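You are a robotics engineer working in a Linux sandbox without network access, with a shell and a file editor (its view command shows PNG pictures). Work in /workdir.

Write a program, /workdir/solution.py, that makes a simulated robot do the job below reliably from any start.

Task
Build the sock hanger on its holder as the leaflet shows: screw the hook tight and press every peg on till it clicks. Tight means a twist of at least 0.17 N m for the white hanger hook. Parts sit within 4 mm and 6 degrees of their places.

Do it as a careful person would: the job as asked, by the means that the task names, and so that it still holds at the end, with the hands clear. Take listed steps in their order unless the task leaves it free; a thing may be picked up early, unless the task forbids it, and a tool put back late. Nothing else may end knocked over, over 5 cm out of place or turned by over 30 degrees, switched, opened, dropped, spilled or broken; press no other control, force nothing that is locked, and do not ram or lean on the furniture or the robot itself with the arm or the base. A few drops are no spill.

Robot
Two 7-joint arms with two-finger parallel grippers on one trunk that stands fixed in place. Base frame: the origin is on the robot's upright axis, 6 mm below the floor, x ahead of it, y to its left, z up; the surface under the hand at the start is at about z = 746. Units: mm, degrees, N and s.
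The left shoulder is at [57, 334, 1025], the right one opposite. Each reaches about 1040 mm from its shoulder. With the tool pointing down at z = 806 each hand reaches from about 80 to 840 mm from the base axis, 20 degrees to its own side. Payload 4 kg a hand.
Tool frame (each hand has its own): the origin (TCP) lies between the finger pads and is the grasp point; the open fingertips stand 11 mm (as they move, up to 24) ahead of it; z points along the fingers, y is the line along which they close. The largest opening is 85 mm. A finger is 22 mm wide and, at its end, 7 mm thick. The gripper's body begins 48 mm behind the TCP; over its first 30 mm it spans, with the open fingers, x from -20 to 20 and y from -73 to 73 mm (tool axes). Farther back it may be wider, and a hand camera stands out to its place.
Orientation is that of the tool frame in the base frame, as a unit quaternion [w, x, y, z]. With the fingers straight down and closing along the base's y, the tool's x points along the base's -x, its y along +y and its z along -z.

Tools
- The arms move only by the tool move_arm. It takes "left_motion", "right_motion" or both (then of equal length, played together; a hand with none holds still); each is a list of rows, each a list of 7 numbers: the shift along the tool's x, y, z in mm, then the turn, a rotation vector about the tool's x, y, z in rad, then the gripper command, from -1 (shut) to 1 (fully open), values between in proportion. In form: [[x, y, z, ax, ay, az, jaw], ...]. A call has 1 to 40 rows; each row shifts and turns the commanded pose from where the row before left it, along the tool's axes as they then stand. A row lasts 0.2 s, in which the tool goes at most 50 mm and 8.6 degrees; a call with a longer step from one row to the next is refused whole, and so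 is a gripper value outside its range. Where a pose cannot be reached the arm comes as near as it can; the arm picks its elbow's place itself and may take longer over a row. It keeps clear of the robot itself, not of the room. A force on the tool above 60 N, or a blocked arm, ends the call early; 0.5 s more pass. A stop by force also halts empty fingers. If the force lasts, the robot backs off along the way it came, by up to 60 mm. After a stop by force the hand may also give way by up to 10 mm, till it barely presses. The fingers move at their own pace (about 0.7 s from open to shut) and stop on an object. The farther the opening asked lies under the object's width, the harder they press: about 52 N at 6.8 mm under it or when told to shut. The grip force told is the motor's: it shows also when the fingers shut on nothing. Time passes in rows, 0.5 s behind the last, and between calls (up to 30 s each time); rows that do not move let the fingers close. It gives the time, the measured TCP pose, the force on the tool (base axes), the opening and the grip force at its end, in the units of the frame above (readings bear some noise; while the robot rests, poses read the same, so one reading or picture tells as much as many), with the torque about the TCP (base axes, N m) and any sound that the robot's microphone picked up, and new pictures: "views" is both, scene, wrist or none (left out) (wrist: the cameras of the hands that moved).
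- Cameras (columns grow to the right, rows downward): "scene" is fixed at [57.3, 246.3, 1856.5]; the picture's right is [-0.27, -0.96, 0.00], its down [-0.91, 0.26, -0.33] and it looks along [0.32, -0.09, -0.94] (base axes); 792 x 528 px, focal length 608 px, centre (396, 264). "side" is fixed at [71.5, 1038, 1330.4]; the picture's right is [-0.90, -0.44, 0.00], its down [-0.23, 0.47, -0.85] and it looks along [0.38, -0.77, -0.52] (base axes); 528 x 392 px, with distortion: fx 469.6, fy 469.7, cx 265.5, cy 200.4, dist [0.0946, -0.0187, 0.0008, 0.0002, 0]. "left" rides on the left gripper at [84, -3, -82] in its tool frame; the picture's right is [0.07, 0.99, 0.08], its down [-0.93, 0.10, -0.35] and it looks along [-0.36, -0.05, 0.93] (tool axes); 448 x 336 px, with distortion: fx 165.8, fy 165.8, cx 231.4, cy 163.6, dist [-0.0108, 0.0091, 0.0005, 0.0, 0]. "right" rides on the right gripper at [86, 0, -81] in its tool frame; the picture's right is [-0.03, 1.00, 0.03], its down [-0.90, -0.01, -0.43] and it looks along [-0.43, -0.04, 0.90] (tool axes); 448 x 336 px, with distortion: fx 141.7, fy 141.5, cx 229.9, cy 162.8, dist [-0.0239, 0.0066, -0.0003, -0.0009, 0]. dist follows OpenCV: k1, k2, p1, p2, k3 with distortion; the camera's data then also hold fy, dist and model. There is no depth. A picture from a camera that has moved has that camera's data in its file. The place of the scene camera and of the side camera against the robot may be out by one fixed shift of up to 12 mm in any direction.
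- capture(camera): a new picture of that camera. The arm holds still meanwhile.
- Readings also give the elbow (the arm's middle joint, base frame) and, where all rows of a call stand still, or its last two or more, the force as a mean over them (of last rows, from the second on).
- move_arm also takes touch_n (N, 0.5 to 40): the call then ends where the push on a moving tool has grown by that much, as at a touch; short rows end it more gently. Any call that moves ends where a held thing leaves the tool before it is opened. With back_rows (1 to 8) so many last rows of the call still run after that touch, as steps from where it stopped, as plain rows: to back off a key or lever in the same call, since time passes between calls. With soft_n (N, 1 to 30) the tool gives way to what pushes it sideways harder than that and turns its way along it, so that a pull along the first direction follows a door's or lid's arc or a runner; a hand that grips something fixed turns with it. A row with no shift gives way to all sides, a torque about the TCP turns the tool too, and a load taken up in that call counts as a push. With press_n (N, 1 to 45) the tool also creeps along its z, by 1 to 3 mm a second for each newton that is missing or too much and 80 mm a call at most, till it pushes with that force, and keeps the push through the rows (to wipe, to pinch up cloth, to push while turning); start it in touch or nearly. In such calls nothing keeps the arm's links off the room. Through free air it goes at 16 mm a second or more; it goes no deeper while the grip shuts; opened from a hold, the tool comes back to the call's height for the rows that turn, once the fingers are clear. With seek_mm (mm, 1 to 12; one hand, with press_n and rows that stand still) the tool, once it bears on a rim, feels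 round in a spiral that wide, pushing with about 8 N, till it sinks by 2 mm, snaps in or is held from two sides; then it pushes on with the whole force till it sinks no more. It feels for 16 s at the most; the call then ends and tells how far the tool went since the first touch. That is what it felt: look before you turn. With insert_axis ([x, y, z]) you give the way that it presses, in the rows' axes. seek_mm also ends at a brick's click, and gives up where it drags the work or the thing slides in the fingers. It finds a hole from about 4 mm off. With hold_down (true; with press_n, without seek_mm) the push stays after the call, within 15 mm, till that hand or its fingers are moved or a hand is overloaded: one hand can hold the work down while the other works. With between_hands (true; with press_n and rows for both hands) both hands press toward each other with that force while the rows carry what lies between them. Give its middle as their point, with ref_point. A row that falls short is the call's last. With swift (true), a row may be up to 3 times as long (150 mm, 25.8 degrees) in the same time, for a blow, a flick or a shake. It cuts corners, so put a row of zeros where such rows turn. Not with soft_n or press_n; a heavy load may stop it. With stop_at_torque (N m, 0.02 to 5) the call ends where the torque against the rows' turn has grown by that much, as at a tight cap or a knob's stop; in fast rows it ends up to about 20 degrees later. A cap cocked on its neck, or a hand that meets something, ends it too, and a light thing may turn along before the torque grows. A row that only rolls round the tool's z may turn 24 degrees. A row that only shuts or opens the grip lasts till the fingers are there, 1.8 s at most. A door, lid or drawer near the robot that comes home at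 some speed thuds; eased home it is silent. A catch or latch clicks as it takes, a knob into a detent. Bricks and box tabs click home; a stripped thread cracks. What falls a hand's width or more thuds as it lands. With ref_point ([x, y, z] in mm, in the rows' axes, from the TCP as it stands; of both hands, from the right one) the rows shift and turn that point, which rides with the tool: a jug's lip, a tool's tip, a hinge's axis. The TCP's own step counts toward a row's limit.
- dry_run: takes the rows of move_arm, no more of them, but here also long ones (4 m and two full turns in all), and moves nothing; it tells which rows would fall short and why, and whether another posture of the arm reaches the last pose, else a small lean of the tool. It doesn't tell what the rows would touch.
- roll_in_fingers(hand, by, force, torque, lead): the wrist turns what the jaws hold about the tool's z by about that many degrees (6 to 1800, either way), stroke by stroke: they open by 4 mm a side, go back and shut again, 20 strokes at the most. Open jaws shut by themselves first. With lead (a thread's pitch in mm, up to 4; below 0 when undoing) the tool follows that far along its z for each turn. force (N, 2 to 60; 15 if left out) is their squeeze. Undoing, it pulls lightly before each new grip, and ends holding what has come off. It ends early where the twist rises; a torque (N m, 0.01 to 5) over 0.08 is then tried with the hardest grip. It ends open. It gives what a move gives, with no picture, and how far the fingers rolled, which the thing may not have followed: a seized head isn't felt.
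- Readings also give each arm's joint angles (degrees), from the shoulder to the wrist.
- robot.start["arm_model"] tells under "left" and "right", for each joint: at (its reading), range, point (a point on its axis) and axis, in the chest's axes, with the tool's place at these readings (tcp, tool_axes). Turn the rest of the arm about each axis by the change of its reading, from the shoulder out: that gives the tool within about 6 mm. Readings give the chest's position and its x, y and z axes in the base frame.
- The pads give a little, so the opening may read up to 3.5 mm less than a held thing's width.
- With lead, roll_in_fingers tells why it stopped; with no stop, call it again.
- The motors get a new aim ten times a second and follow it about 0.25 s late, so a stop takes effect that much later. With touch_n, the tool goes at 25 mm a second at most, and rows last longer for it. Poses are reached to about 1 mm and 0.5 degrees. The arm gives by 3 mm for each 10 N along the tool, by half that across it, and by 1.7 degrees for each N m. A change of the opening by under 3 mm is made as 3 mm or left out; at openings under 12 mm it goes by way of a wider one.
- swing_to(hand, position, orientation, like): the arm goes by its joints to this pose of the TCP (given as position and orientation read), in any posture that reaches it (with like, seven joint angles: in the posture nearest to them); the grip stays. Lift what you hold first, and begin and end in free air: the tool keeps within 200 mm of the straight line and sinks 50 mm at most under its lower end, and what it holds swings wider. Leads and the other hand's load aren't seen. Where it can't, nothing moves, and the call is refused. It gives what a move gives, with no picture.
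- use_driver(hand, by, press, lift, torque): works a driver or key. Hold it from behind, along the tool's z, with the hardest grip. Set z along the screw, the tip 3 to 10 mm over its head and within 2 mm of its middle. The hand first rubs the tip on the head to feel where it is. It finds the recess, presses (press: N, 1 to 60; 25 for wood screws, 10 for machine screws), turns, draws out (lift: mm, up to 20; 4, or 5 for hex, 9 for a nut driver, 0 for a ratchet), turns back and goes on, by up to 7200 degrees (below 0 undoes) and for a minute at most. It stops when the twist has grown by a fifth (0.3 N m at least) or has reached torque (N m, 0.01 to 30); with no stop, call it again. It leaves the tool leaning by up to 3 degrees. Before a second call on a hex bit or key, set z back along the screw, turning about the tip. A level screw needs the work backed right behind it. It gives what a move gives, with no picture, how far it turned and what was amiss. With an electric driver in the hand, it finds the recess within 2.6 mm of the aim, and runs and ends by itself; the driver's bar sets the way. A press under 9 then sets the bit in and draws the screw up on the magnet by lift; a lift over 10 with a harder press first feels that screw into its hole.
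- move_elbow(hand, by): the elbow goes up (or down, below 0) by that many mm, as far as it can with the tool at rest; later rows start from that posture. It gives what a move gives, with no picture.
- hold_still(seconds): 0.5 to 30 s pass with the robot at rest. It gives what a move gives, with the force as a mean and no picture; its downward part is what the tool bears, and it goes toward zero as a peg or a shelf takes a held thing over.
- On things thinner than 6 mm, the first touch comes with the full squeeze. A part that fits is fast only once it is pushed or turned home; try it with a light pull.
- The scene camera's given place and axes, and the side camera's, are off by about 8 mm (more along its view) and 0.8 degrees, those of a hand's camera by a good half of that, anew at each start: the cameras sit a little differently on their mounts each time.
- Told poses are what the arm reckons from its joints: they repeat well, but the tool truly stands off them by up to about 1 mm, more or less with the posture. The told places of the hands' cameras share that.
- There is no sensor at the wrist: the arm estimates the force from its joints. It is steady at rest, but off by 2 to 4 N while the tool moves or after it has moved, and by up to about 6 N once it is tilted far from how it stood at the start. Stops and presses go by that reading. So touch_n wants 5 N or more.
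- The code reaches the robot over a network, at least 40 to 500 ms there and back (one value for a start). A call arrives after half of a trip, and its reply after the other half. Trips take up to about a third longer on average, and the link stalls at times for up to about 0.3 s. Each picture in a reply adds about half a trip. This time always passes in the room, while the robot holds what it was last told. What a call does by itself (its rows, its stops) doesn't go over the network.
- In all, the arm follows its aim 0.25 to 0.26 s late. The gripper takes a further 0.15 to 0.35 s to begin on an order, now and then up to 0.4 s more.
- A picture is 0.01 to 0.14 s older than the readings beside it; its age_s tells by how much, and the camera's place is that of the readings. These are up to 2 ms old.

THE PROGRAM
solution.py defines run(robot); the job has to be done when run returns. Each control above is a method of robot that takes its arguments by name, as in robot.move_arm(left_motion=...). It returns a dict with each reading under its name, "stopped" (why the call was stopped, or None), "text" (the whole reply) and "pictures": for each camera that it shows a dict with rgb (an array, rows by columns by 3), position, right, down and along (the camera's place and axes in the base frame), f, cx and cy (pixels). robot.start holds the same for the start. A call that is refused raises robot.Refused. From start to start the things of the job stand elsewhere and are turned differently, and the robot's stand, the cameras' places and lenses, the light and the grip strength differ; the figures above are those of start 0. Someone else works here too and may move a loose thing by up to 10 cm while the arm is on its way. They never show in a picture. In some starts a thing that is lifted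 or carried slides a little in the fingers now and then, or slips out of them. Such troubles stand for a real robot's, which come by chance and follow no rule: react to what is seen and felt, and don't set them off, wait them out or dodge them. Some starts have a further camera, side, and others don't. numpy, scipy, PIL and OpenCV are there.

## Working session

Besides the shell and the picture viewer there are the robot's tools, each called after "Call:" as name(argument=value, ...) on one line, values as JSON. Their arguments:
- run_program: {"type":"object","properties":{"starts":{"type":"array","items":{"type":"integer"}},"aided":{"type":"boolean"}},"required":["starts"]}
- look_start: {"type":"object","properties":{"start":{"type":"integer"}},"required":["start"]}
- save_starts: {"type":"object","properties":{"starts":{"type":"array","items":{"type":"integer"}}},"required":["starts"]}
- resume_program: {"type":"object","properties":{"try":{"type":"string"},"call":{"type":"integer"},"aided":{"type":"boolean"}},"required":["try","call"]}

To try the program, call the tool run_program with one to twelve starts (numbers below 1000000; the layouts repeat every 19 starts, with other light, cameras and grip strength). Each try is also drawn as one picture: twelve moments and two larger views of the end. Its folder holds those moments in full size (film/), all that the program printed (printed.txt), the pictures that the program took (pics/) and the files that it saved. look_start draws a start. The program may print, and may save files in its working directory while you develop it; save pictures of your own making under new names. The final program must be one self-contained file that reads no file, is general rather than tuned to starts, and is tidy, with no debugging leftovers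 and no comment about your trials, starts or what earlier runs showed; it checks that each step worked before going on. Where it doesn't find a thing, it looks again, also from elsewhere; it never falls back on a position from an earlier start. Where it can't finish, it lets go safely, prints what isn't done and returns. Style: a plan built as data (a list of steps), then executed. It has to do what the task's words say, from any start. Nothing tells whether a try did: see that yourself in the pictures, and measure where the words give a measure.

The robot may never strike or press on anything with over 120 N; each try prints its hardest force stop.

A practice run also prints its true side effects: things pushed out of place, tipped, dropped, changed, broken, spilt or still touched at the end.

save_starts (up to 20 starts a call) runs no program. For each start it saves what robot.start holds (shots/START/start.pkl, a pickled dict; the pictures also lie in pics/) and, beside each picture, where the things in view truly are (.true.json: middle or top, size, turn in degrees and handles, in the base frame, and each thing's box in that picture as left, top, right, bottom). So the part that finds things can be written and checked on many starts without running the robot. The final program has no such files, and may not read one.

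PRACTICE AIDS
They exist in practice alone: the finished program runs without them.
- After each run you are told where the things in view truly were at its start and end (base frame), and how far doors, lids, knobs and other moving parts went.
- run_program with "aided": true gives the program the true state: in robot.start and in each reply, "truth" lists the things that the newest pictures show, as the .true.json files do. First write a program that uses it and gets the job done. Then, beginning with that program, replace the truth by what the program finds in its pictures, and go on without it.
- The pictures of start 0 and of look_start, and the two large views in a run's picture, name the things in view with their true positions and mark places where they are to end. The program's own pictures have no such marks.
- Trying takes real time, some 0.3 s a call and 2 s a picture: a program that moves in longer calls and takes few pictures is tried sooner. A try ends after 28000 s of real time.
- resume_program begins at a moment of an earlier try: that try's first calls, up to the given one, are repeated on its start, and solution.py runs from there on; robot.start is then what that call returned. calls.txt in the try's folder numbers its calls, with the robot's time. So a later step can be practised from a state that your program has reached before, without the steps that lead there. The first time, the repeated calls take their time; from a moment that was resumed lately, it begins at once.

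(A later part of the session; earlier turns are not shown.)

Call:
run_program(starts=[120,121,122,123,124,125,126,127,128,129,130,131], aided=true)

```text
start 120: the program ran to its end; ended at 4095 s after 1312 calls; force stops 0; side effects: none; picture: runs/037_start120/film.png
truly, at the start (base frame, mm): teal hanger arm middle [494.0, 195.0, 755.0], turned -34.0 degrees; teal hanger arm middle [345.0, 189.0, 755.0], turned -16.0 degrees; teal hanger arm middle [370.0, 283.0, 755.0], turned -13.0 degrees; teal hanger arm middle [529.0, 434.0, 755.0], turned 83.0 degrees; teal hanger arm middle [640.0, -43.0, 755.0], turned -106.0 degrees; teal hanger arm middle [288.0, 70.0, 755.0], turned 97.0 degrees; white hanger hook middle [415.0, 416.0, 776.0], turned -152.0 degrees; yellow sock peg middle [508.0, -167.0, 792.0], turned -121.0 degrees; yellow sock peg middle [378.0, -244.0, 792.0], turned -88.0 degrees; yellow sock peg middle [328.0, -298.0, 792.0], turned -88.0 degrees; yellow sock peg middle [379.0, -296.0, 792.0], turned -88.0 degrees; yellow sock peg middle [452.0, -254.0, 792.0], turned -121.0 degrees; yellow sock peg middle [381.0, -348.0, 792.0], turned -88.0 degrees; pink sock peg middle [496.0, -283.0, 792.0], turned -123.0 degrees; pink sock peg middle [552.0, -195.0, 792.0], turned -123.0 degrees; pink sock peg middle [480.0, -211.0, 792.0], turned -123.0 degrees
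truly, at the end (base frame, mm): teal hanger arm middle [362.0, -35.0, 847.0], turned -150.0 degrees; teal hanger arm middle [508.0, -35.0, 847.0], turned -30.0 degrees; teal hanger arm middle [435.0, -77.0, 847.0], turned -90.0 degrees; teal hanger arm middle [435.0, 90.0, 847.0], turned 90.0 degrees; teal hanger arm middle [507.0, 49.0, 847.0], turned 30.0 degrees; teal hanger arm middle [363.0, 49.0, 847.0], turned 149.0 degrees; white hanger hook middle [435.0, 6.0, 913.0], turned 165.0 degrees; yellow sock peg middle [430.0, -88.0, 821.0], turned -90.0 degrees; yellow sock peg middle [439.0, 101.0, 821.0], turned 91.0 degrees; yellow sock peg middle [519.0, 50.0, 821.0], turned 30.0 degrees; yellow sock peg middle [515.0, -45.0, 821.0], turned -29.0 degrees; yellow sock peg middle [356.0, 59.0, 821.0], turned 149.0 degrees; yellow sock peg middle [350.0, -37.0, 821.0], turned -151.0 degrees; pink sock peg middle [430.0, -133.0, 821.0], turned -93.0 degrees; pink sock peg middle [554.0, -67.0, 821.0], turned -30.0 degrees; pink sock peg middle [439.0, 146.0, 821.0], turned 92.0 degrees
The hanger is built.

start 121: the program ran to its end; ended at 1628 s after 486 calls; force stops 0; side effects: none; picture: runs/037_start121/film.png
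truly, at the start (base frame, mm): teal hanger arm middle [312.0, 390.0, 750.0], turned -171.0 degrees; teal hanger arm middle [257.0, 66.0, 750.0], turned -128.0 degrees; teal hanger arm middle [306.0, 330.0, 750.0], turned -8.0 degrees; teal hanger arm middle [579.0, -57.0, 750.0], turned -62.0 degrees; teal hanger arm middle [544.0, 183.0, 750.0], turned 156.0 degrees; teal hanger arm middle [483.0, 387.0, 750.0], turned 111.0 degrees; white hanger hook middle [358.0, 223.0, 771.0], turned -14.0 degrees; pink sock peg middle [365.0, -275.0, 786.0], turned -94.0 degrees; pink sock peg middle [492.0, -243.0, 786.0], turned -105.0 degrees; pink sock peg middle [370.0, -174.0, 786.0], turned -94.0 degrees; pink sock peg middle [554.0, -207.0, 786.0], turned -105.0 degrees; pink sock peg middle [541.0, -256.0, 786.0], turned -102.0 degrees; pink sock peg middle [319.0, -172.0, 786.0], turned -94.0 degrees; yellow sock peg middle [367.0, -225.0, 786.0], turned -93.0 degrees; yellow sock peg middle [567.0, -158.0, 786.0], turned -103.0 degrees; yellow sock peg middle [317.0, -222.0, 786.0], turned -93.0 degrees
truly, at the end (base frame, mm): teal hanger arm middle [347.0, 74.0, 840.0], turned 148.0 degrees; teal hanger arm middle [343.0, -8.0, 840.0], turned -152.0 degrees; teal hanger arm middle [411.0, -52.0, 840.0], turned -92.0 degrees; teal hanger arm middle [484.0, -15.0, 840.0], turned -32.0 degrees; teal hanger arm middle [423.0, 111.0, 838.0], turned 84.0 degrees; teal hanger arm middle [488.0, 67.0, 840.0], turned 28.0 degrees; white hanger hook middle [206.0, 248.0, 738.0], turned -145.0 degrees; pink sock peg middle [365.0, -275.0, 786.0], turned -94.0 degrees; pink sock peg middle [492.0, -243.0, 786.0], turned -105.0 degrees; pink sock peg middle [370.0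, -174.0, 786.0], turned -94.0 degrees; pink sock peg middle [554.0, -207.0, 786.0], turned -105.0 degrees; pink sock peg middle [541.0, -256.0, 786.0], turned -102.0 degrees; pink sock peg middle [319.0, -172.0, 786.0], turned -94.0 degrees; yellow sock peg middle [367.0, -225.0, 786.0], turned -93.0 degrees; yellow sock peg middle [567.0, -158.0, 786.0], turned -103.0 degrees; yellow sock peg middle [317.0, -222.0, 786.0], turned -93.0 degrees
Not done: set the hook on the hub; screw the hook tight; squ

start 122: the program ran to its end; ended at 3420 s after 1371 calls; force stops 0; side effects: none; picture: runs/037_start122/film.png
truly, at the start (base frame, mm): teal hanger arm middle [470.0, 236.0, 750.0], turned 14.0 degrees; teal hanger arm middle [321.0, 486.0, 750.0], turned 104.0 degrees; teal hanger arm middle [344.0, 171.0, 750.0], turned -134.0 degrees; teal hanger arm middle [286.0, 295.0, 750.0], turned 99.0 degrees; teal hanger arm middle [642.0, 132.0, 750.0], turned 1.0 degrees; teal hanger arm middle [374.0, 377.0, 750.0], turned -175.0 degrees; white hanger hook middle [628.0, 434.0, 770.0], turned 70.0 degrees; pink sock peg middle [522.0, -212.0, 785.0], turned -107.0 degrees; pink sock peg middle [409.0, -202.0, 785.0], turned -89.0 degrees; pink sock peg middle [359.0, -202.0, 785.0], turned -89.0 degrees; pink sock peg middle [555.0, -274.0, 785.0], turned -107.0 degrees; pink sock peg middle [409.0, -252.0, 785.0], turned -87.0 degrees; pink sock peg middle [359.0, -251.0, 785.0], turned -89.0 degrees; yellow sock peg middle [508.0, -259.0, 785.0], turned -109.0 degrees; yellow sock peg middle [493.0, -307.0, 785.0], turned -109.0 degrees; yellow sock peg middle [540.0, -322.0, 785.0], turned -109.0 degrees
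truly, at the end (base frame, mm): teal hanger arm middle [542.0, 95.0, 838.0], turned 27.0 degrees; teal hanger arm middle [403.0, 100.0, 838.0], turned 148.0 degrees; teal hanger arm middle [470.0, -23.0, 838.0], turned -90.0 degrees; teal hanger arm middle [474.0, 138.0, 838.0], turned 88.0 degrees; teal hanger arm middle [541.0, 16.0, 838.0], turned -30.0 degrees; teal hanger arm middle [401.0, 20.0, 838.0], turned -152.0 degrees; white hanger hook middle [471.0, 58.0, 901.0], turned 20.0 degrees; pink sock peg middle [554.0, 96.0, 812.0], turned 28.0 degrees; pink sock peg middle [397.0, 110.0, 812.0], turned 149.0 degrees; pink sock peg middle [465.0, -33.0, 813.0], turned -96.0 degrees; pink sock peg middle [479.0, 148.0, 812.0], turned 89.0 degrees; pink sock peg middle [547.0, 7.0, 812.0], turned -31.0 degrees; pink sock peg middle [389.0, 19.0, 812.0], turned -152.0 degrees; yellow sock peg middle [481.0, 191.0, 812.0], turned 87.0 degrees; yellow sock peg middle [585.0, -16.0, 812.0], turned -22.0 degrees; yellow sock peg middle [592.0, 115.0, 812.0], turned 26.0 degrees
Not done: press on outer peg 6; leave the hanger square on i

start 123: the program ran to its end; ended at 1856 s after 836 calls; force stops 0; side effects: none; picture: runs/037_start123/film.png
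truly, at the start (base frame, mm): teal hanger arm middle [387.0, 174.0, 746.0], turned -9.0 degrees; teal hanger arm middle [408.0, 397.0, 746.0], turned 152.0 degrees; teal hanger arm middle [249.0, 352.0, 746.0], turned 103.0 degrees; teal hanger arm middle [286.0, 98.0, 746.0], turned 175.0 degrees; teal hanger arm middle [559.0, -44.0, 746.0], turned -93.0 degrees; teal hanger arm middle [551.0, 135.0, 746.0], turned -115.0 degrees; white hanger hook middle [362.0, 270.0, 768.0], turned -14.0 degrees; pink sock peg middle [563.0, -231.0, 784.0], turned -128.0 degrees; pink sock peg middle [360.0, -373.0, 784.0], turned -58.0 degrees; pink sock peg middle [302.0, -283.0, 784.0], turned -58.0 degrees; pink sock peg middle [331.0, -328.0, 784.0], turned -58.0 degrees; pink sock peg middle [286.0, -356.0, 784.0], turned -58.0 degrees; pink sock peg middle [315.0, -401.0, 784.0], turned -58.0 degrees; yellow sock peg middle [257.0, -311.0, 784.0], turned -58.0 degrees; yellow sock peg middle [530.0, -273.0, 784.0], turned -128.0 degrees; yellow sock peg middle [497.0, -315.0, 784.0], turned -128.0 degrees
truly, at the end (base frame, mm): teal hanger arm middle [481.0, -91.0, 841.0], turned -29.0 degrees; teal hanger arm middle [481.0, -7.0, 841.0], turned 29.0 degrees; teal hanger arm middle [407.0, 37.0, 841.0], turned 90.0 degrees; teal hanger arm middle [332.0, -6.0, 841.0], turned 150.0 degrees; teal hanger arm middle [332.0, -92.0, 841.0], turned -150.0 degrees; teal hanger arm middle [407.0, -135.0, 841.0], turned -90.0 degrees; white hanger hook middle [406.0, -49.0, 908.0], turned -67.0 degrees; pink sock peg middle [402.0, -147.0, 814.0], turned -88.0 degrees; pink sock peg middle [320.0, -94.0, 814.0], turned -150.0 degrees; pink sock peg middle [488.0, -101.0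, 814.0], turned -29.0 degrees; pink sock peg middle [324.0, 4.0, 814.0], turned 150.0 degrees; pink sock peg middle [494.0, -6.0, 814.0], turned 28.0 degrees; pink sock peg middle [411.0, 48.0, 814.0], turned 89.0 degrees; yellow sock peg middle [411.0, 95.0, 814.0], turned 90.0 degrees; yellow sock peg middle [402.0, -193.0, 814.0], turned -89.0 degrees; yellow sock peg middle [534.0, 16.0, 814.0], turned 29.0 degrees
The hanger is built.

start 124: the program ran to its end; ended at 1686 s after 691 calls; force stops 0; side effects: none; picture: runs/037_start124/film.png
truly, at the start (base frame, mm): teal hanger arm middle [358.0, 122.0, 756.0], turned 68.0 degrees; teal hanger arm middle [370.0, 249.0, 756.0], turned 3.0 degrees; teal hanger arm middle [414.0, 313.0, 756.0], turned 0.0 degrees; teal hanger arm middle [493.0, 158.0, 756.0], turned -3.0 degrees; teal hanger arm middle [546.0, 242.0, 756.0], turned -5.0 degrees; teal hanger arm middle [370.0, 381.0, 756.0], turned 10.0 degrees; white hanger hook middle [515.0, 441.0, 777.0], turned 69.0 degrees; pink sock peg middle [382.0, -239.0, 792.0], turned -101.0 degrees; pink sock peg middle [581.0, -188.0, 792.0], turned -76.0 degrees; pink sock peg middle [422.0, -301.0, 792.0], turned -101.0 degrees; pink sock peg middle [594.0, -239.0, 792.0], turned -76.0 degrees; pink sock peg middle [531.0, -201.0, 792.0], turned -76.0 degrees; pink sock peg middle [607.0, -290.0, 792.0], turned -76.0 degrees; yellow sock peg middle [393.0, -188.0, 792.0], turned -102.0 degrees; yellow sock peg middle [444.0, -199.0, 792.0], turned -102.0 degrees; yellow sock peg middle [433.0, -250.0, 792.0], turned -102.0 degrees
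truly, at the end (base frame, mm): teal hanger arm middle [422.0, 46.0, 849.0], turned 151.0 degrees; teal hanger arm middle [569.0, 49.0, 849.0], turned 31.0 degrees; teal hanger arm middle [495.0, 90.0, 849.0], turned 91.0 degrees; teal hanger arm middle [570.0, -37.0, 849.0], turned -30.0 degrees; teal hanger arm middle [498.0, -80.0, 849.0], turned -89.0 degrees; teal hanger arm middle [423.0, -38.0, 849.0], turned -150.0 degrees; white hanger hook middle [496.0, 5.0, 915.0], turned -68.0 degrees; pink sock peg middle [494.0, -91.0, 822.0], turned -87.0 degrees; pink sock peg middle [581.0, 50.0, 822.0], turned 31.0 degrees; pink sock peg middle [577.0, -47.0, 822.0], turned -28.0 degrees; pink sock peg middle [415.0, 55.0, 822.0], turned 151.0 degrees; pink sock peg middle [500.0, 101.0, 822.0], turned 91.0 degrees; pink sock peg middle [411.0, -40.0, 822.0], turned -149.0 degrees; yellow sock peg middle [499.0, 146.0, 822.0], turned 91.0 degrees; yellow sock peg middle [620.0, 74.0, 822.0], turned 32.0 degrees; yellow sock peg middle [372.0, -62.0, 822.0], turned -150.0 degrees
The hanger is built.

start 125: the program ran to its end; ended at 3471 s after 1208 calls; force stops 0; side effects: none; picture: runs/037_start125/film.png
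truly, at the start (base frame, mm): teal hanger arm middle [411.0, 274.0, 750.0], turned -60.0 degrees; teal hanger arm middle [440.0, 455.0, 750.0], turned 45.0 degrees; teal hanger arm middle [501.0, 350.0, 750.0], turned -12.0 degrees; teal hanger arm middle [639.0, 268.0, 750.0], turned -104.0 degrees; teal hanger arm middle [746.0, 416.0, 750.0], turned -60.0 degrees; teal hanger arm middle [560.0, 248.0, 750.0], turned -70.0 degrees; white hanger hook middle [537.0, 424.0, 794.0], turned -52.0 degrees; pink sock peg middle [366.0, -123.0, 787.0], turned -102.0 degrees; pink sock peg middle [394.0, -238.0, 787.0], turned -103.0 degrees; pink sock peg middle [495.0, -307.0, 787.0], turned -122.0 degrees; pink sock peg middle [417.0, -135.0, 787.0], turned -103.0 degrees; pink sock peg middle [451.0, -279.0, 787.0], turned -122.0 degrees; pink sock peg middle [523.0, -263.0, 787.0], turned -122.0 degrees; yellow sock peg middle [507.0, -190.0, 787.0], turned -123.0 degrees; yellow sock peg middle [479.0, -235.0, 787.0], turned -123.0 degrees; yellow sock peg middle [354.0, -175.0, 787.0], turned -103.0 degrees
truly, at the end (base frame, mm): teal hanger arm middle [455.0, 26.0, 843.0], turned -156.0 degrees; teal hanger arm middle [465.0, 112.0, 843.0], turned 143.0 degrees; teal hanger arm middle [602.0, 12.0, 843.0], turned -35.0 degrees; teal hanger arm middle [542.0, 145.0, 843.0], turned 84.0 degrees; teal hanger arm middle [611.0, 95.0, 843.0], turned 24.0 degrees; teal hanger arm middle [525.0, -23.0, 843.0], turned -95.0 degrees; white hanger hook middle [533.0, 61.0, 910.0], turned 81.0 degrees; pink sock peg middle [548.0, 156.0, 816.0], turned 84.0 degrees; pink sock peg middle [459.0, 122.0, 816.0], turned 145.0 degrees; pink sock peg middle [623.0,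 96.0, 816.0], turned 29.0 degrees; pink sock peg middle [443.0, 26.0, 816.0], turned -156.0 degrees; pink sock peg middle [609.0, 1.0, 816.0], turned -35.0 degrees; pink sock peg middle [519.0, -34.0, 816.0], turned -93.0 degrees; yellow sock peg middle [552.0, 200.0, 816.0], turned 67.0 degrees; yellow sock peg middle [646.0, -25.0, 816.0], turned -36.0 degrees; yellow sock peg middle [422.0, 150.0, 816.0], turned 144.0 degrees
The hanger is built.

start 126: the program ran to its end; ended at 2456 s after 923 calls; force stops 0; side effects: none; picture: runs/037_start126/film.png
truly, at the start (base frame, mm): teal hanger arm middle [377.0, 243.0, 740.0], turned -9.0 degrees; teal hanger arm middle [389.0, 303.0, 740.0], turned -12.0 degrees; teal hanger arm middle [347.0, 382.0, 740.0], turned 16.0 degrees; teal hanger arm middle [590.0, 260.0, 740.0], turned -166.0 degrees; teal hanger arm middle [591.0, 323.0, 740.0], turned -1.0 degrees; teal hanger arm middle [605.0, 181.0, 740.0], turned -19.0 degrees; white hanger hook middle [614.0, -151.0, 760.0], turned -111.0 degrees; pink sock peg middle [458.0, 522.0, 774.0], turned 139.0 degrees; pink sock peg middle [472.0, -254.0, 774.0], turned -62.0 degrees; pink sock peg middle [449.0, -212.0, 774.0], turned -63.0 degrees; pink sock peg middle [407.0, -235.0, 774.0], turned -63.0 degrees; pink sock peg middle [416.0, 621.0, 774.0], turned 139.0 degrees; pink sock peg middle [421.0, 553.0, 774.0], turned 139.0 degrees; yellow sock peg middle [452.0, 590.0, 774.0], turned 141.0 degrees; yellow sock peg middle [426.0, -170.0, 774.0], turned -62.0 degrees; yellow sock peg middle [384.0, 585.0, 774.0], turned 141.0 degrees
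truly, at the end (base frame, mm): teal hanger arm middle [474.0, 145.0, 826.0], turned 95.0 degrees; teal hanger arm middle [552.0, 36.0, 826.0], turned -24.0 degrees; teal hanger arm middle [544.0, 113.0, 826.0], turned 35.0 degrees; teal hanger arm middle [411.0, 100.0, 826.0], turned 155.0 degrees; teal hanger arm middle [419.0, 22.0, 826.0], turned -144.0 degrees; teal hanger arm middle [490.0, -10.0, 826.0], turned -83.0 degrees; white hanger hook middle [481.0, 68.0, 887.0], turned -65.0 degrees; pink sock peg middle [403.0, 108.0, 801.0], turned 154.0 degrees; pink sock peg middle [478.0, 156.0, 801.0], turned 95.0 degrees; pink sock peg middle [487.0, -20.0, 801.0], turned -82.0 degrees; pink sock peg middle [560.0, 28.0, 801.0], turned -25.0 degrees; pink sock peg middle [555.0, 115.0, 801.0], turned 37.0 degrees; pink sock peg middle [408.0, 19.0, 801.0], turned -144.0 degrees; yellow sock peg middle [475.0, 197.0, 801.0], turned 96.0 degrees; yellow sock peg middle [374.0, -5.0, 801.0], turned -144.0 degrees; yellow sock peg middle [589.0, 139.0, 801.0], turned 37.0 degrees
The hanger is built.

start 127: the program ran to its end; ended at 2581 s after 993 calls; force stops 0; side effects: none; picture: runs/037_start127/film.png
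truly, at the start (base frame, mm): teal hanger arm middle [489.0, 55.0, 757.0], turned -21.0 degrees; teal hanger arm middle [505.0, 115.0, 757.0], turned 3.0 degrees; teal hanger arm middle [495.0, 206.0, 757.0], turned -17.0 degrees; teal hanger arm middle [725.0, 90.0, 757.0], turned -33.0 degrees; teal hanger arm middle [597.0, 188.0, 757.0], turned 88.0 degrees; teal hanger arm middle [864.0, 238.0, 757.0], turned -7.0 degrees; white hanger hook middle [664.0, -379.0, 777.0], turned -108.0 degrees; pink sock peg middle [609.0, -385.0, 792.0], turned -74.0 degrees; pink sock peg middle [586.0, -289.0, 792.0], turned -74.0 degrees; pink sock peg middle [471.0, 368.0, 792.0], turned -117.0 degrees; pink sock peg middle [561.0, -397.0, 792.0], turned -74.0 degrees; pink sock peg middle [536.0, 393.0, 792.0], turned -114.0 degrees; pink sock peg middle [516.0, 348.0, 792.0], turned -114.0 degrees; yellow sock peg middle [538.0, -301.0, 792.0], turned -76.0 degrees; yellow sock peg middle [451.0, 323.0, 792.0], turned -116.0 degrees; yellow sock peg middle [491.0, 413.0, 792.0], turned -116.0 degrees
truly, at the end (base frame, mm): teal hanger arm middle [717.0, -132.0, 844.0], turned -23.0 degrees; teal hanger arm middle [581.0, -148.0, 844.0], turned -143.0 degrees; teal hanger arm middle [636.0, -21.0, 844.0], turned 96.0 degrees; teal hanger arm middle [571.0, -69.0, 844.0], turned 157.0 degrees; teal hanger arm middle [708.0, -54.0, 844.0], turned 36.0 degrees; teal hanger arm middle [653.0, -179.0, 844.0], turned -83.0 degrees; white hanger hook middle [644.0, -101.0, 907.0], turned -119.0 degrees; pink sock peg middle [650.0, -191.0, 819.0], turned -81.0 degrees; pink sock peg middle [640.0, -10.0, 819.0], turned 96.0 degrees; pink sock peg middle [563.0, -61.0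, 819.0], turned 156.0 degrees; pink sock peg middle [725.0, -140.0, 819.0], turned -23.0 degrees; pink sock peg middle [570.0, -151.0, 819.0], turned -143.0 degrees; pink sock peg middle [719.0, -51.0, 819.0], turned 36.0 degrees; yellow sock peg middle [536.0, -177.0, 819.0], turned -143.0 degrees; yellow sock peg middle [524.0, -45.0, 819.0], turned 158.0 degrees; yellow sock peg middle [754.0, -27.0, 819.0], turned 35.0 degrees
The hanger is built.

start 128: the program ran to its end; ended at 1675 s after 678 calls; force stops 0; side effects: none; picture: runs/037_start128/film.png
truly, at the start (base frame, mm): teal hanger arm middle [662.0, 182.0, 760.0], turned -12.0 degrees; teal hanger arm middle [586.0, 263.0, 760.0], turned 7.0 degrees; teal hanger arm middle [478.0, 148.0, 760.0], turned -87.0 degrees; teal hanger arm middle [758.0, 333.0, 760.0], turned 171.0 degrees; teal hanger arm middle [439.0, 341.0, 760.0], turned 58.0 degrees; teal hanger arm middle [772.0, 186.0, 760.0], turned 92.0 degrees; white hanger hook middle [548.0, -334.0, 782.0], turned 116.0 degrees; pink sock peg middle [590.0, 405.0, 798.0], turned 118.0 degrees; pink sock peg middle [770.0, -283.0, 798.0], turned -101.0 degrees; pink sock peg middle [568.0, 331.0, 798.0], turned 118.0 degrees; pink sock peg middle [760.0, -337.0, 798.0], turned -101.0 degrees; pink sock peg middle [696.0, -380.0, 798.0], turned -101.0 degrees; pink sock peg middle [750.0, -390.0, 798.0], turned -101.0 degrees; yellow sock peg middle [706.0, -326.0, 798.0], turned -101.0 degrees; yellow sock peg middle [616.0, 357.0, 798.0], turned 118.0 degrees; yellow sock peg middle [717.0, -273.0, 798.0], turned -101.0 degrees
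truly, at the end (base frame, mm): teal hanger arm middle [542.0, 19.0, 857.0], turned 156.0 degrees; teal hanger arm middle [703.0, -53.0, 857.0], turned -25.0 degrees; teal hanger arm middle [633.0, -104.0, 857.0], turned -83.0 degrees; teal hanger arm middle [694.0, 36.0, 857.0], turned 36.0 degrees; teal hanger arm middle [552.0, -68.0, 857.0], turned -144.0 degrees; teal hanger arm middle [613.0, 71.0, 857.0], turned 97.0 degrees; white hanger hook middle [623.0, -16.0, 926.0], turned 86.0 degrees; pink sock peg middle [706.0, 38.0, 829.0], turned 36.0 degrees; pink sock peg middle [540.0, -71.0, 829.0], turned -143.0 degrees; pink sock peg middle [617.0, 83.0, 829.0], turned 97.0 degrees; pink sock peg middle [629.0, -116.0, 829.0], turned -83.0 degrees; pink sock peg middle [533.0, 28.0, 829.0], turned 156.0 degrees; pink sock peg middle [711.0, -62.0, 829.0], turned -25.0 degrees; yellow sock peg middle [754.0, -82.0, 829.0], turned -25.0 degrees; yellow sock peg middle [611.0, 130.0, 829.0], turned 96.0 degrees; yellow sock peg middle [634.0, -163.0, 829.0], turned -82.0 degrees
The hanger is built.

start 129: the program ran to its end; ended at 1592 s after 587 calls; force stops 0; side effects: none; picture: runs/037_start129/film.png
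truly, at the start (base frame, mm): teal hanger arm middle [381.0, 126.0, 757.0], turned -146.0 degrees; teal hanger arm middle [345.0, 223.0, 757.0], turned 163.0 degrees; teal hanger arm middle [308.0, 399.0, 757.0], turned 142.0 degrees; teal hanger arm middle [539.0, 174.0, 757.0], turned 5.0 degrees; teal hanger arm middle [254.0, -44.0, 757.0], turned -74.0 degrees; teal hanger arm middle [501.0, 255.0, 757.0], turned -40.0 degrees; white hanger hook middle [527.0, -219.0, 779.0], turned -96.0 degrees; yellow sock peg middle [274.0, -229.0, 795.0], turned -63.0 degrees; yellow sock peg middle [491.0, 475.0, 795.0], turned -110.0 degrees; yellow sock peg middle [298.0, -277.0, 795.0], turned -63.0 degrees; yellow sock peg middle [322.0, -205.0, 795.0], turned -63.0 degrees; yellow sock peg middle [505.0, 355.0, 795.0], turned -110.0 degrees; yellow sock peg middle [370.0, -301.0, 795.0], turned -62.0 degrees; pink sock peg middle [346.0, -253.0, 795.0], turned -63.0 degrees; pink sock peg middle [542.0, 456.0, 795.0], turned -110.0 degrees; pink sock peg middle [473.0, 424.0, 795.0], turned -110.0 degrees
truly, at the end (base frame, mm): teal hanger arm middle [340.0, -64.0, 853.0], turned -154.0 degrees; teal hanger arm middle [421.0, 62.0, 853.0], turned 88.0 degrees; teal hanger arm middle [345.0, 23.0, 853.0], turned 147.0 degrees; teal hanger arm middle [495.0, 15.0, 853.0], turned 27.0 degrees; teal hanger arm middle [490.0, -72.0, 853.0], turned -34.0 degrees; teal hanger arm middle [412.0, -111.0, 853.0], turned -93.0 degrees; white hanger hook middle [417.0, -25.0, 921.0], turned 115.0 degrees; yellow sock peg middle [406.0, -122.0, 825.0], turned -94.0 degrees; yellow sock peg middle [491.0, 475.0, 795.0], turned -110.0 degrees; yellow sock peg middle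 [496.0, -83.0, 825.0], turned -34.0 degrees; yellow sock peg middle [459.0, -7.0, 766.0], turned -144.0 degrees; yellow sock peg middle [505.0, 355.0, 795.0], turned -110.0 degrees; yellow sock peg middle [428.0, 73.0, 825.0], turned 88.0 degrees; pink sock peg middle [346.0, -253.0, 795.0], turned -63.0 degrees; pink sock peg middle [542.0, 456.0, 795.0], turned -110.0 degrees; pink sock peg middle [473.0, 424.0, 795.0], turned -110.0 degrees
Not done: press on inner peg 4; press on inner peg 5; press

start 130: the program ran to its end; ended at 2820 s after 991 calls; force stops 0; side effects: none; picture: runs/037_start130/film.png
truly, at the start (base frame, mm): teal hanger arm middle [391.0, 150.0, 742.0], turned -9.0 degrees; teal hanger arm middle [414.0, 279.0, 742.0], turned -9.0 degrees; teal hanger arm middle [311.0, 399.0, 742.0], turned -149.0 degrees; teal hanger arm middle [550.0, 114.0, 742.0], turned 146.0 degrees; teal hanger arm middle [312.0, 102.0, 742.0], turned -161.0 degrees; teal hanger arm middle [579.0, 226.0, 742.0], turned 51.0 degrees; white hanger hook middle [363.0, -239.0, 763.0], turned -70.0 degrees; yellow sock peg middle [478.0, 378.0, 779.0], turned 20.0 degrees; yellow sock peg middle [580.0, -111.0, 779.0], turned -103.0 degrees; yellow sock peg middle [631.0, -125.0, 779.0], turned -103.0 degrees; yellow sock peg middle [528.0, 396.0, 779.0], turned 20.0 degrees; yellow sock peg middle [577.0, 414.0, 779.0], turned 20.0 degrees; yellow sock peg middle [554.0, -214.0, 779.0], turned -103.0 degrees; pink sock peg middle [460.0, 427.0, 779.0], turned 18.0 degrees; pink sock peg middle [509.0, 445.0, 779.0], turned 18.0 degrees; pink sock peg middle [567.0, -163.0, 779.0], turned -105.0 degrees
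truly, at the end (base frame, mm): teal hanger arm middle [431.0, -99.0, 836.0], turned -91.0 degrees; teal hanger arm middle [507.0, 28.0, 836.0], turned 29.0 degrees; teal hanger arm middle [358.0, -55.0, 836.0], turned -150.0 degrees; teal hanger arm middle [434.0, 72.0, 836.0], turned 89.0 degrees; teal hanger arm middle [358.0, 30.0, 836.0], turned 150.0 degrees; teal hanger arm middle [506.0, -57.0, 835.0], turned -30.0 degrees; white hanger hook middle [432.0, -13.0, 902.0], turned 42.0 degrees; yellow sock peg middle [519.0, 29.0, 809.0], turned 29.0 degrees; yellow sock peg middle [439.0, 83.0, 809.0], turned 90.0 degrees; yellow sock peg middle [346.0, -57.0, 809.0], turned -150.0 degrees; yellow sock peg middle [427.0, -110.0, 809.0], turned -91.0 degrees; yellow sock peg middle [351.0, 39.0, 809.0], turned 149.0 degrees; yellow sock peg middle [513.0, -67.0, 809.0], turned -29.0 degrees; pink sock peg middle [559.0, 51.0, 809.0], turned 28.0 degrees; pink sock peg middle [439.0, 129.0, 809.0], turned 90.0 degrees; pink sock peg middle [307.0, -79.0, 809.0], turned -152.0 degrees
The hanger is built.

start 131: the program ran to its end; ended at 2248 s after 821 calls; force stops 0; side effects: none; picture: runs/037_start131/film.png
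truly, at the start (base frame, mm): teal hanger arm middle [436.0, 297.0, 758.0], turned 5.0 degrees; teal hanger arm middle [465.0, 214.0, 758.0], turned -25.0 degrees; teal hanger arm middle [357.0, 357.0, 758.0], turned 9.0 degrees; teal hanger arm middle [519.0, 247.0, 758.0], turned -3.0 degrees; teal hanger arm middle [630.0, 53.0, 758.0], turned 97.0 degrees; teal hanger arm middle [496.0, 409.0, 758.0], turned -129.0 degrees; white hanger hook middle [331.0, -94.0, 779.0], turned 100.0 degrees; pink sock peg middle [590.0, 400.0, 795.0], turned -56.0 degrees; pink sock peg middle [548.0, -250.0, 795.0], turned 118.0 degrees; pink sock peg middle [572.0, -297.0, 795.0], turned 118.0 degrees; pink sock peg middle [663.0, 386.0, 795.0], turned -56.0 degrees; pink sock peg middle [692.0, 342.0, 795.0], turned -56.0 degrees; pink sock peg middle [571.0, -179.0, 795.0], turned 118.0 degrees; yellow sock peg middle [634.0, 430.0, 795.0], turned -57.0 degrees; yellow sock peg middle [649.0, 313.0, 795.0], turned -57.0 degrees; yellow sock peg middle [595.0, -226.0, 795.0], turned 117.0 degrees
truly, at the end (base frame, mm): teal hanger arm middle [527.0, 101.0, 851.0], turned 28.0 degrees; teal hanger arm middle [449.0, -24.0, 851.0], turned -92.0 degrees; teal hanger arm middle [379.0, 106.0, 851.0], turned 148.0 degrees; teal hanger arm middle [524.0, 15.0, 851.0], turned -32.0 degrees; teal hanger arm middle [455.0, 145.0, 851.0], turned 88.0 degrees; teal hanger arm middle [377.0, 20.0, 851.0], turned -151.0 degrees; white hanger hook middle [452.0, 60.0, 918.0], turned -136.0 degrees; pink sock peg middle [444.0, -35.0, 825.0], turned -91.0 degrees; pink sock peg middle [372.0, 116.0, 825.0], turned 148.0 degrees; pink sock peg middle [365.0, 19.0, 825.0], turned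 -151.0 degrees; pink sock peg middle [531.0, 5.0, 825.0], turned -31.0 degrees; pink sock peg middle [460.0, 156.0, 825.0], turned 90.0 degrees; pink sock peg middle [539.0, 102.0, 825.0], turned 28.0 degrees; yellow sock peg middle [461.0, 202.0, 825.0], turned 89.0 degrees; yellow sock peg middle [334.0, 140.0, 825.0], turned 149.0 degrees; yellow sock peg middle [325.0, -3.0, 825.0], turned -151.0 degrees
The hanger is built.
```

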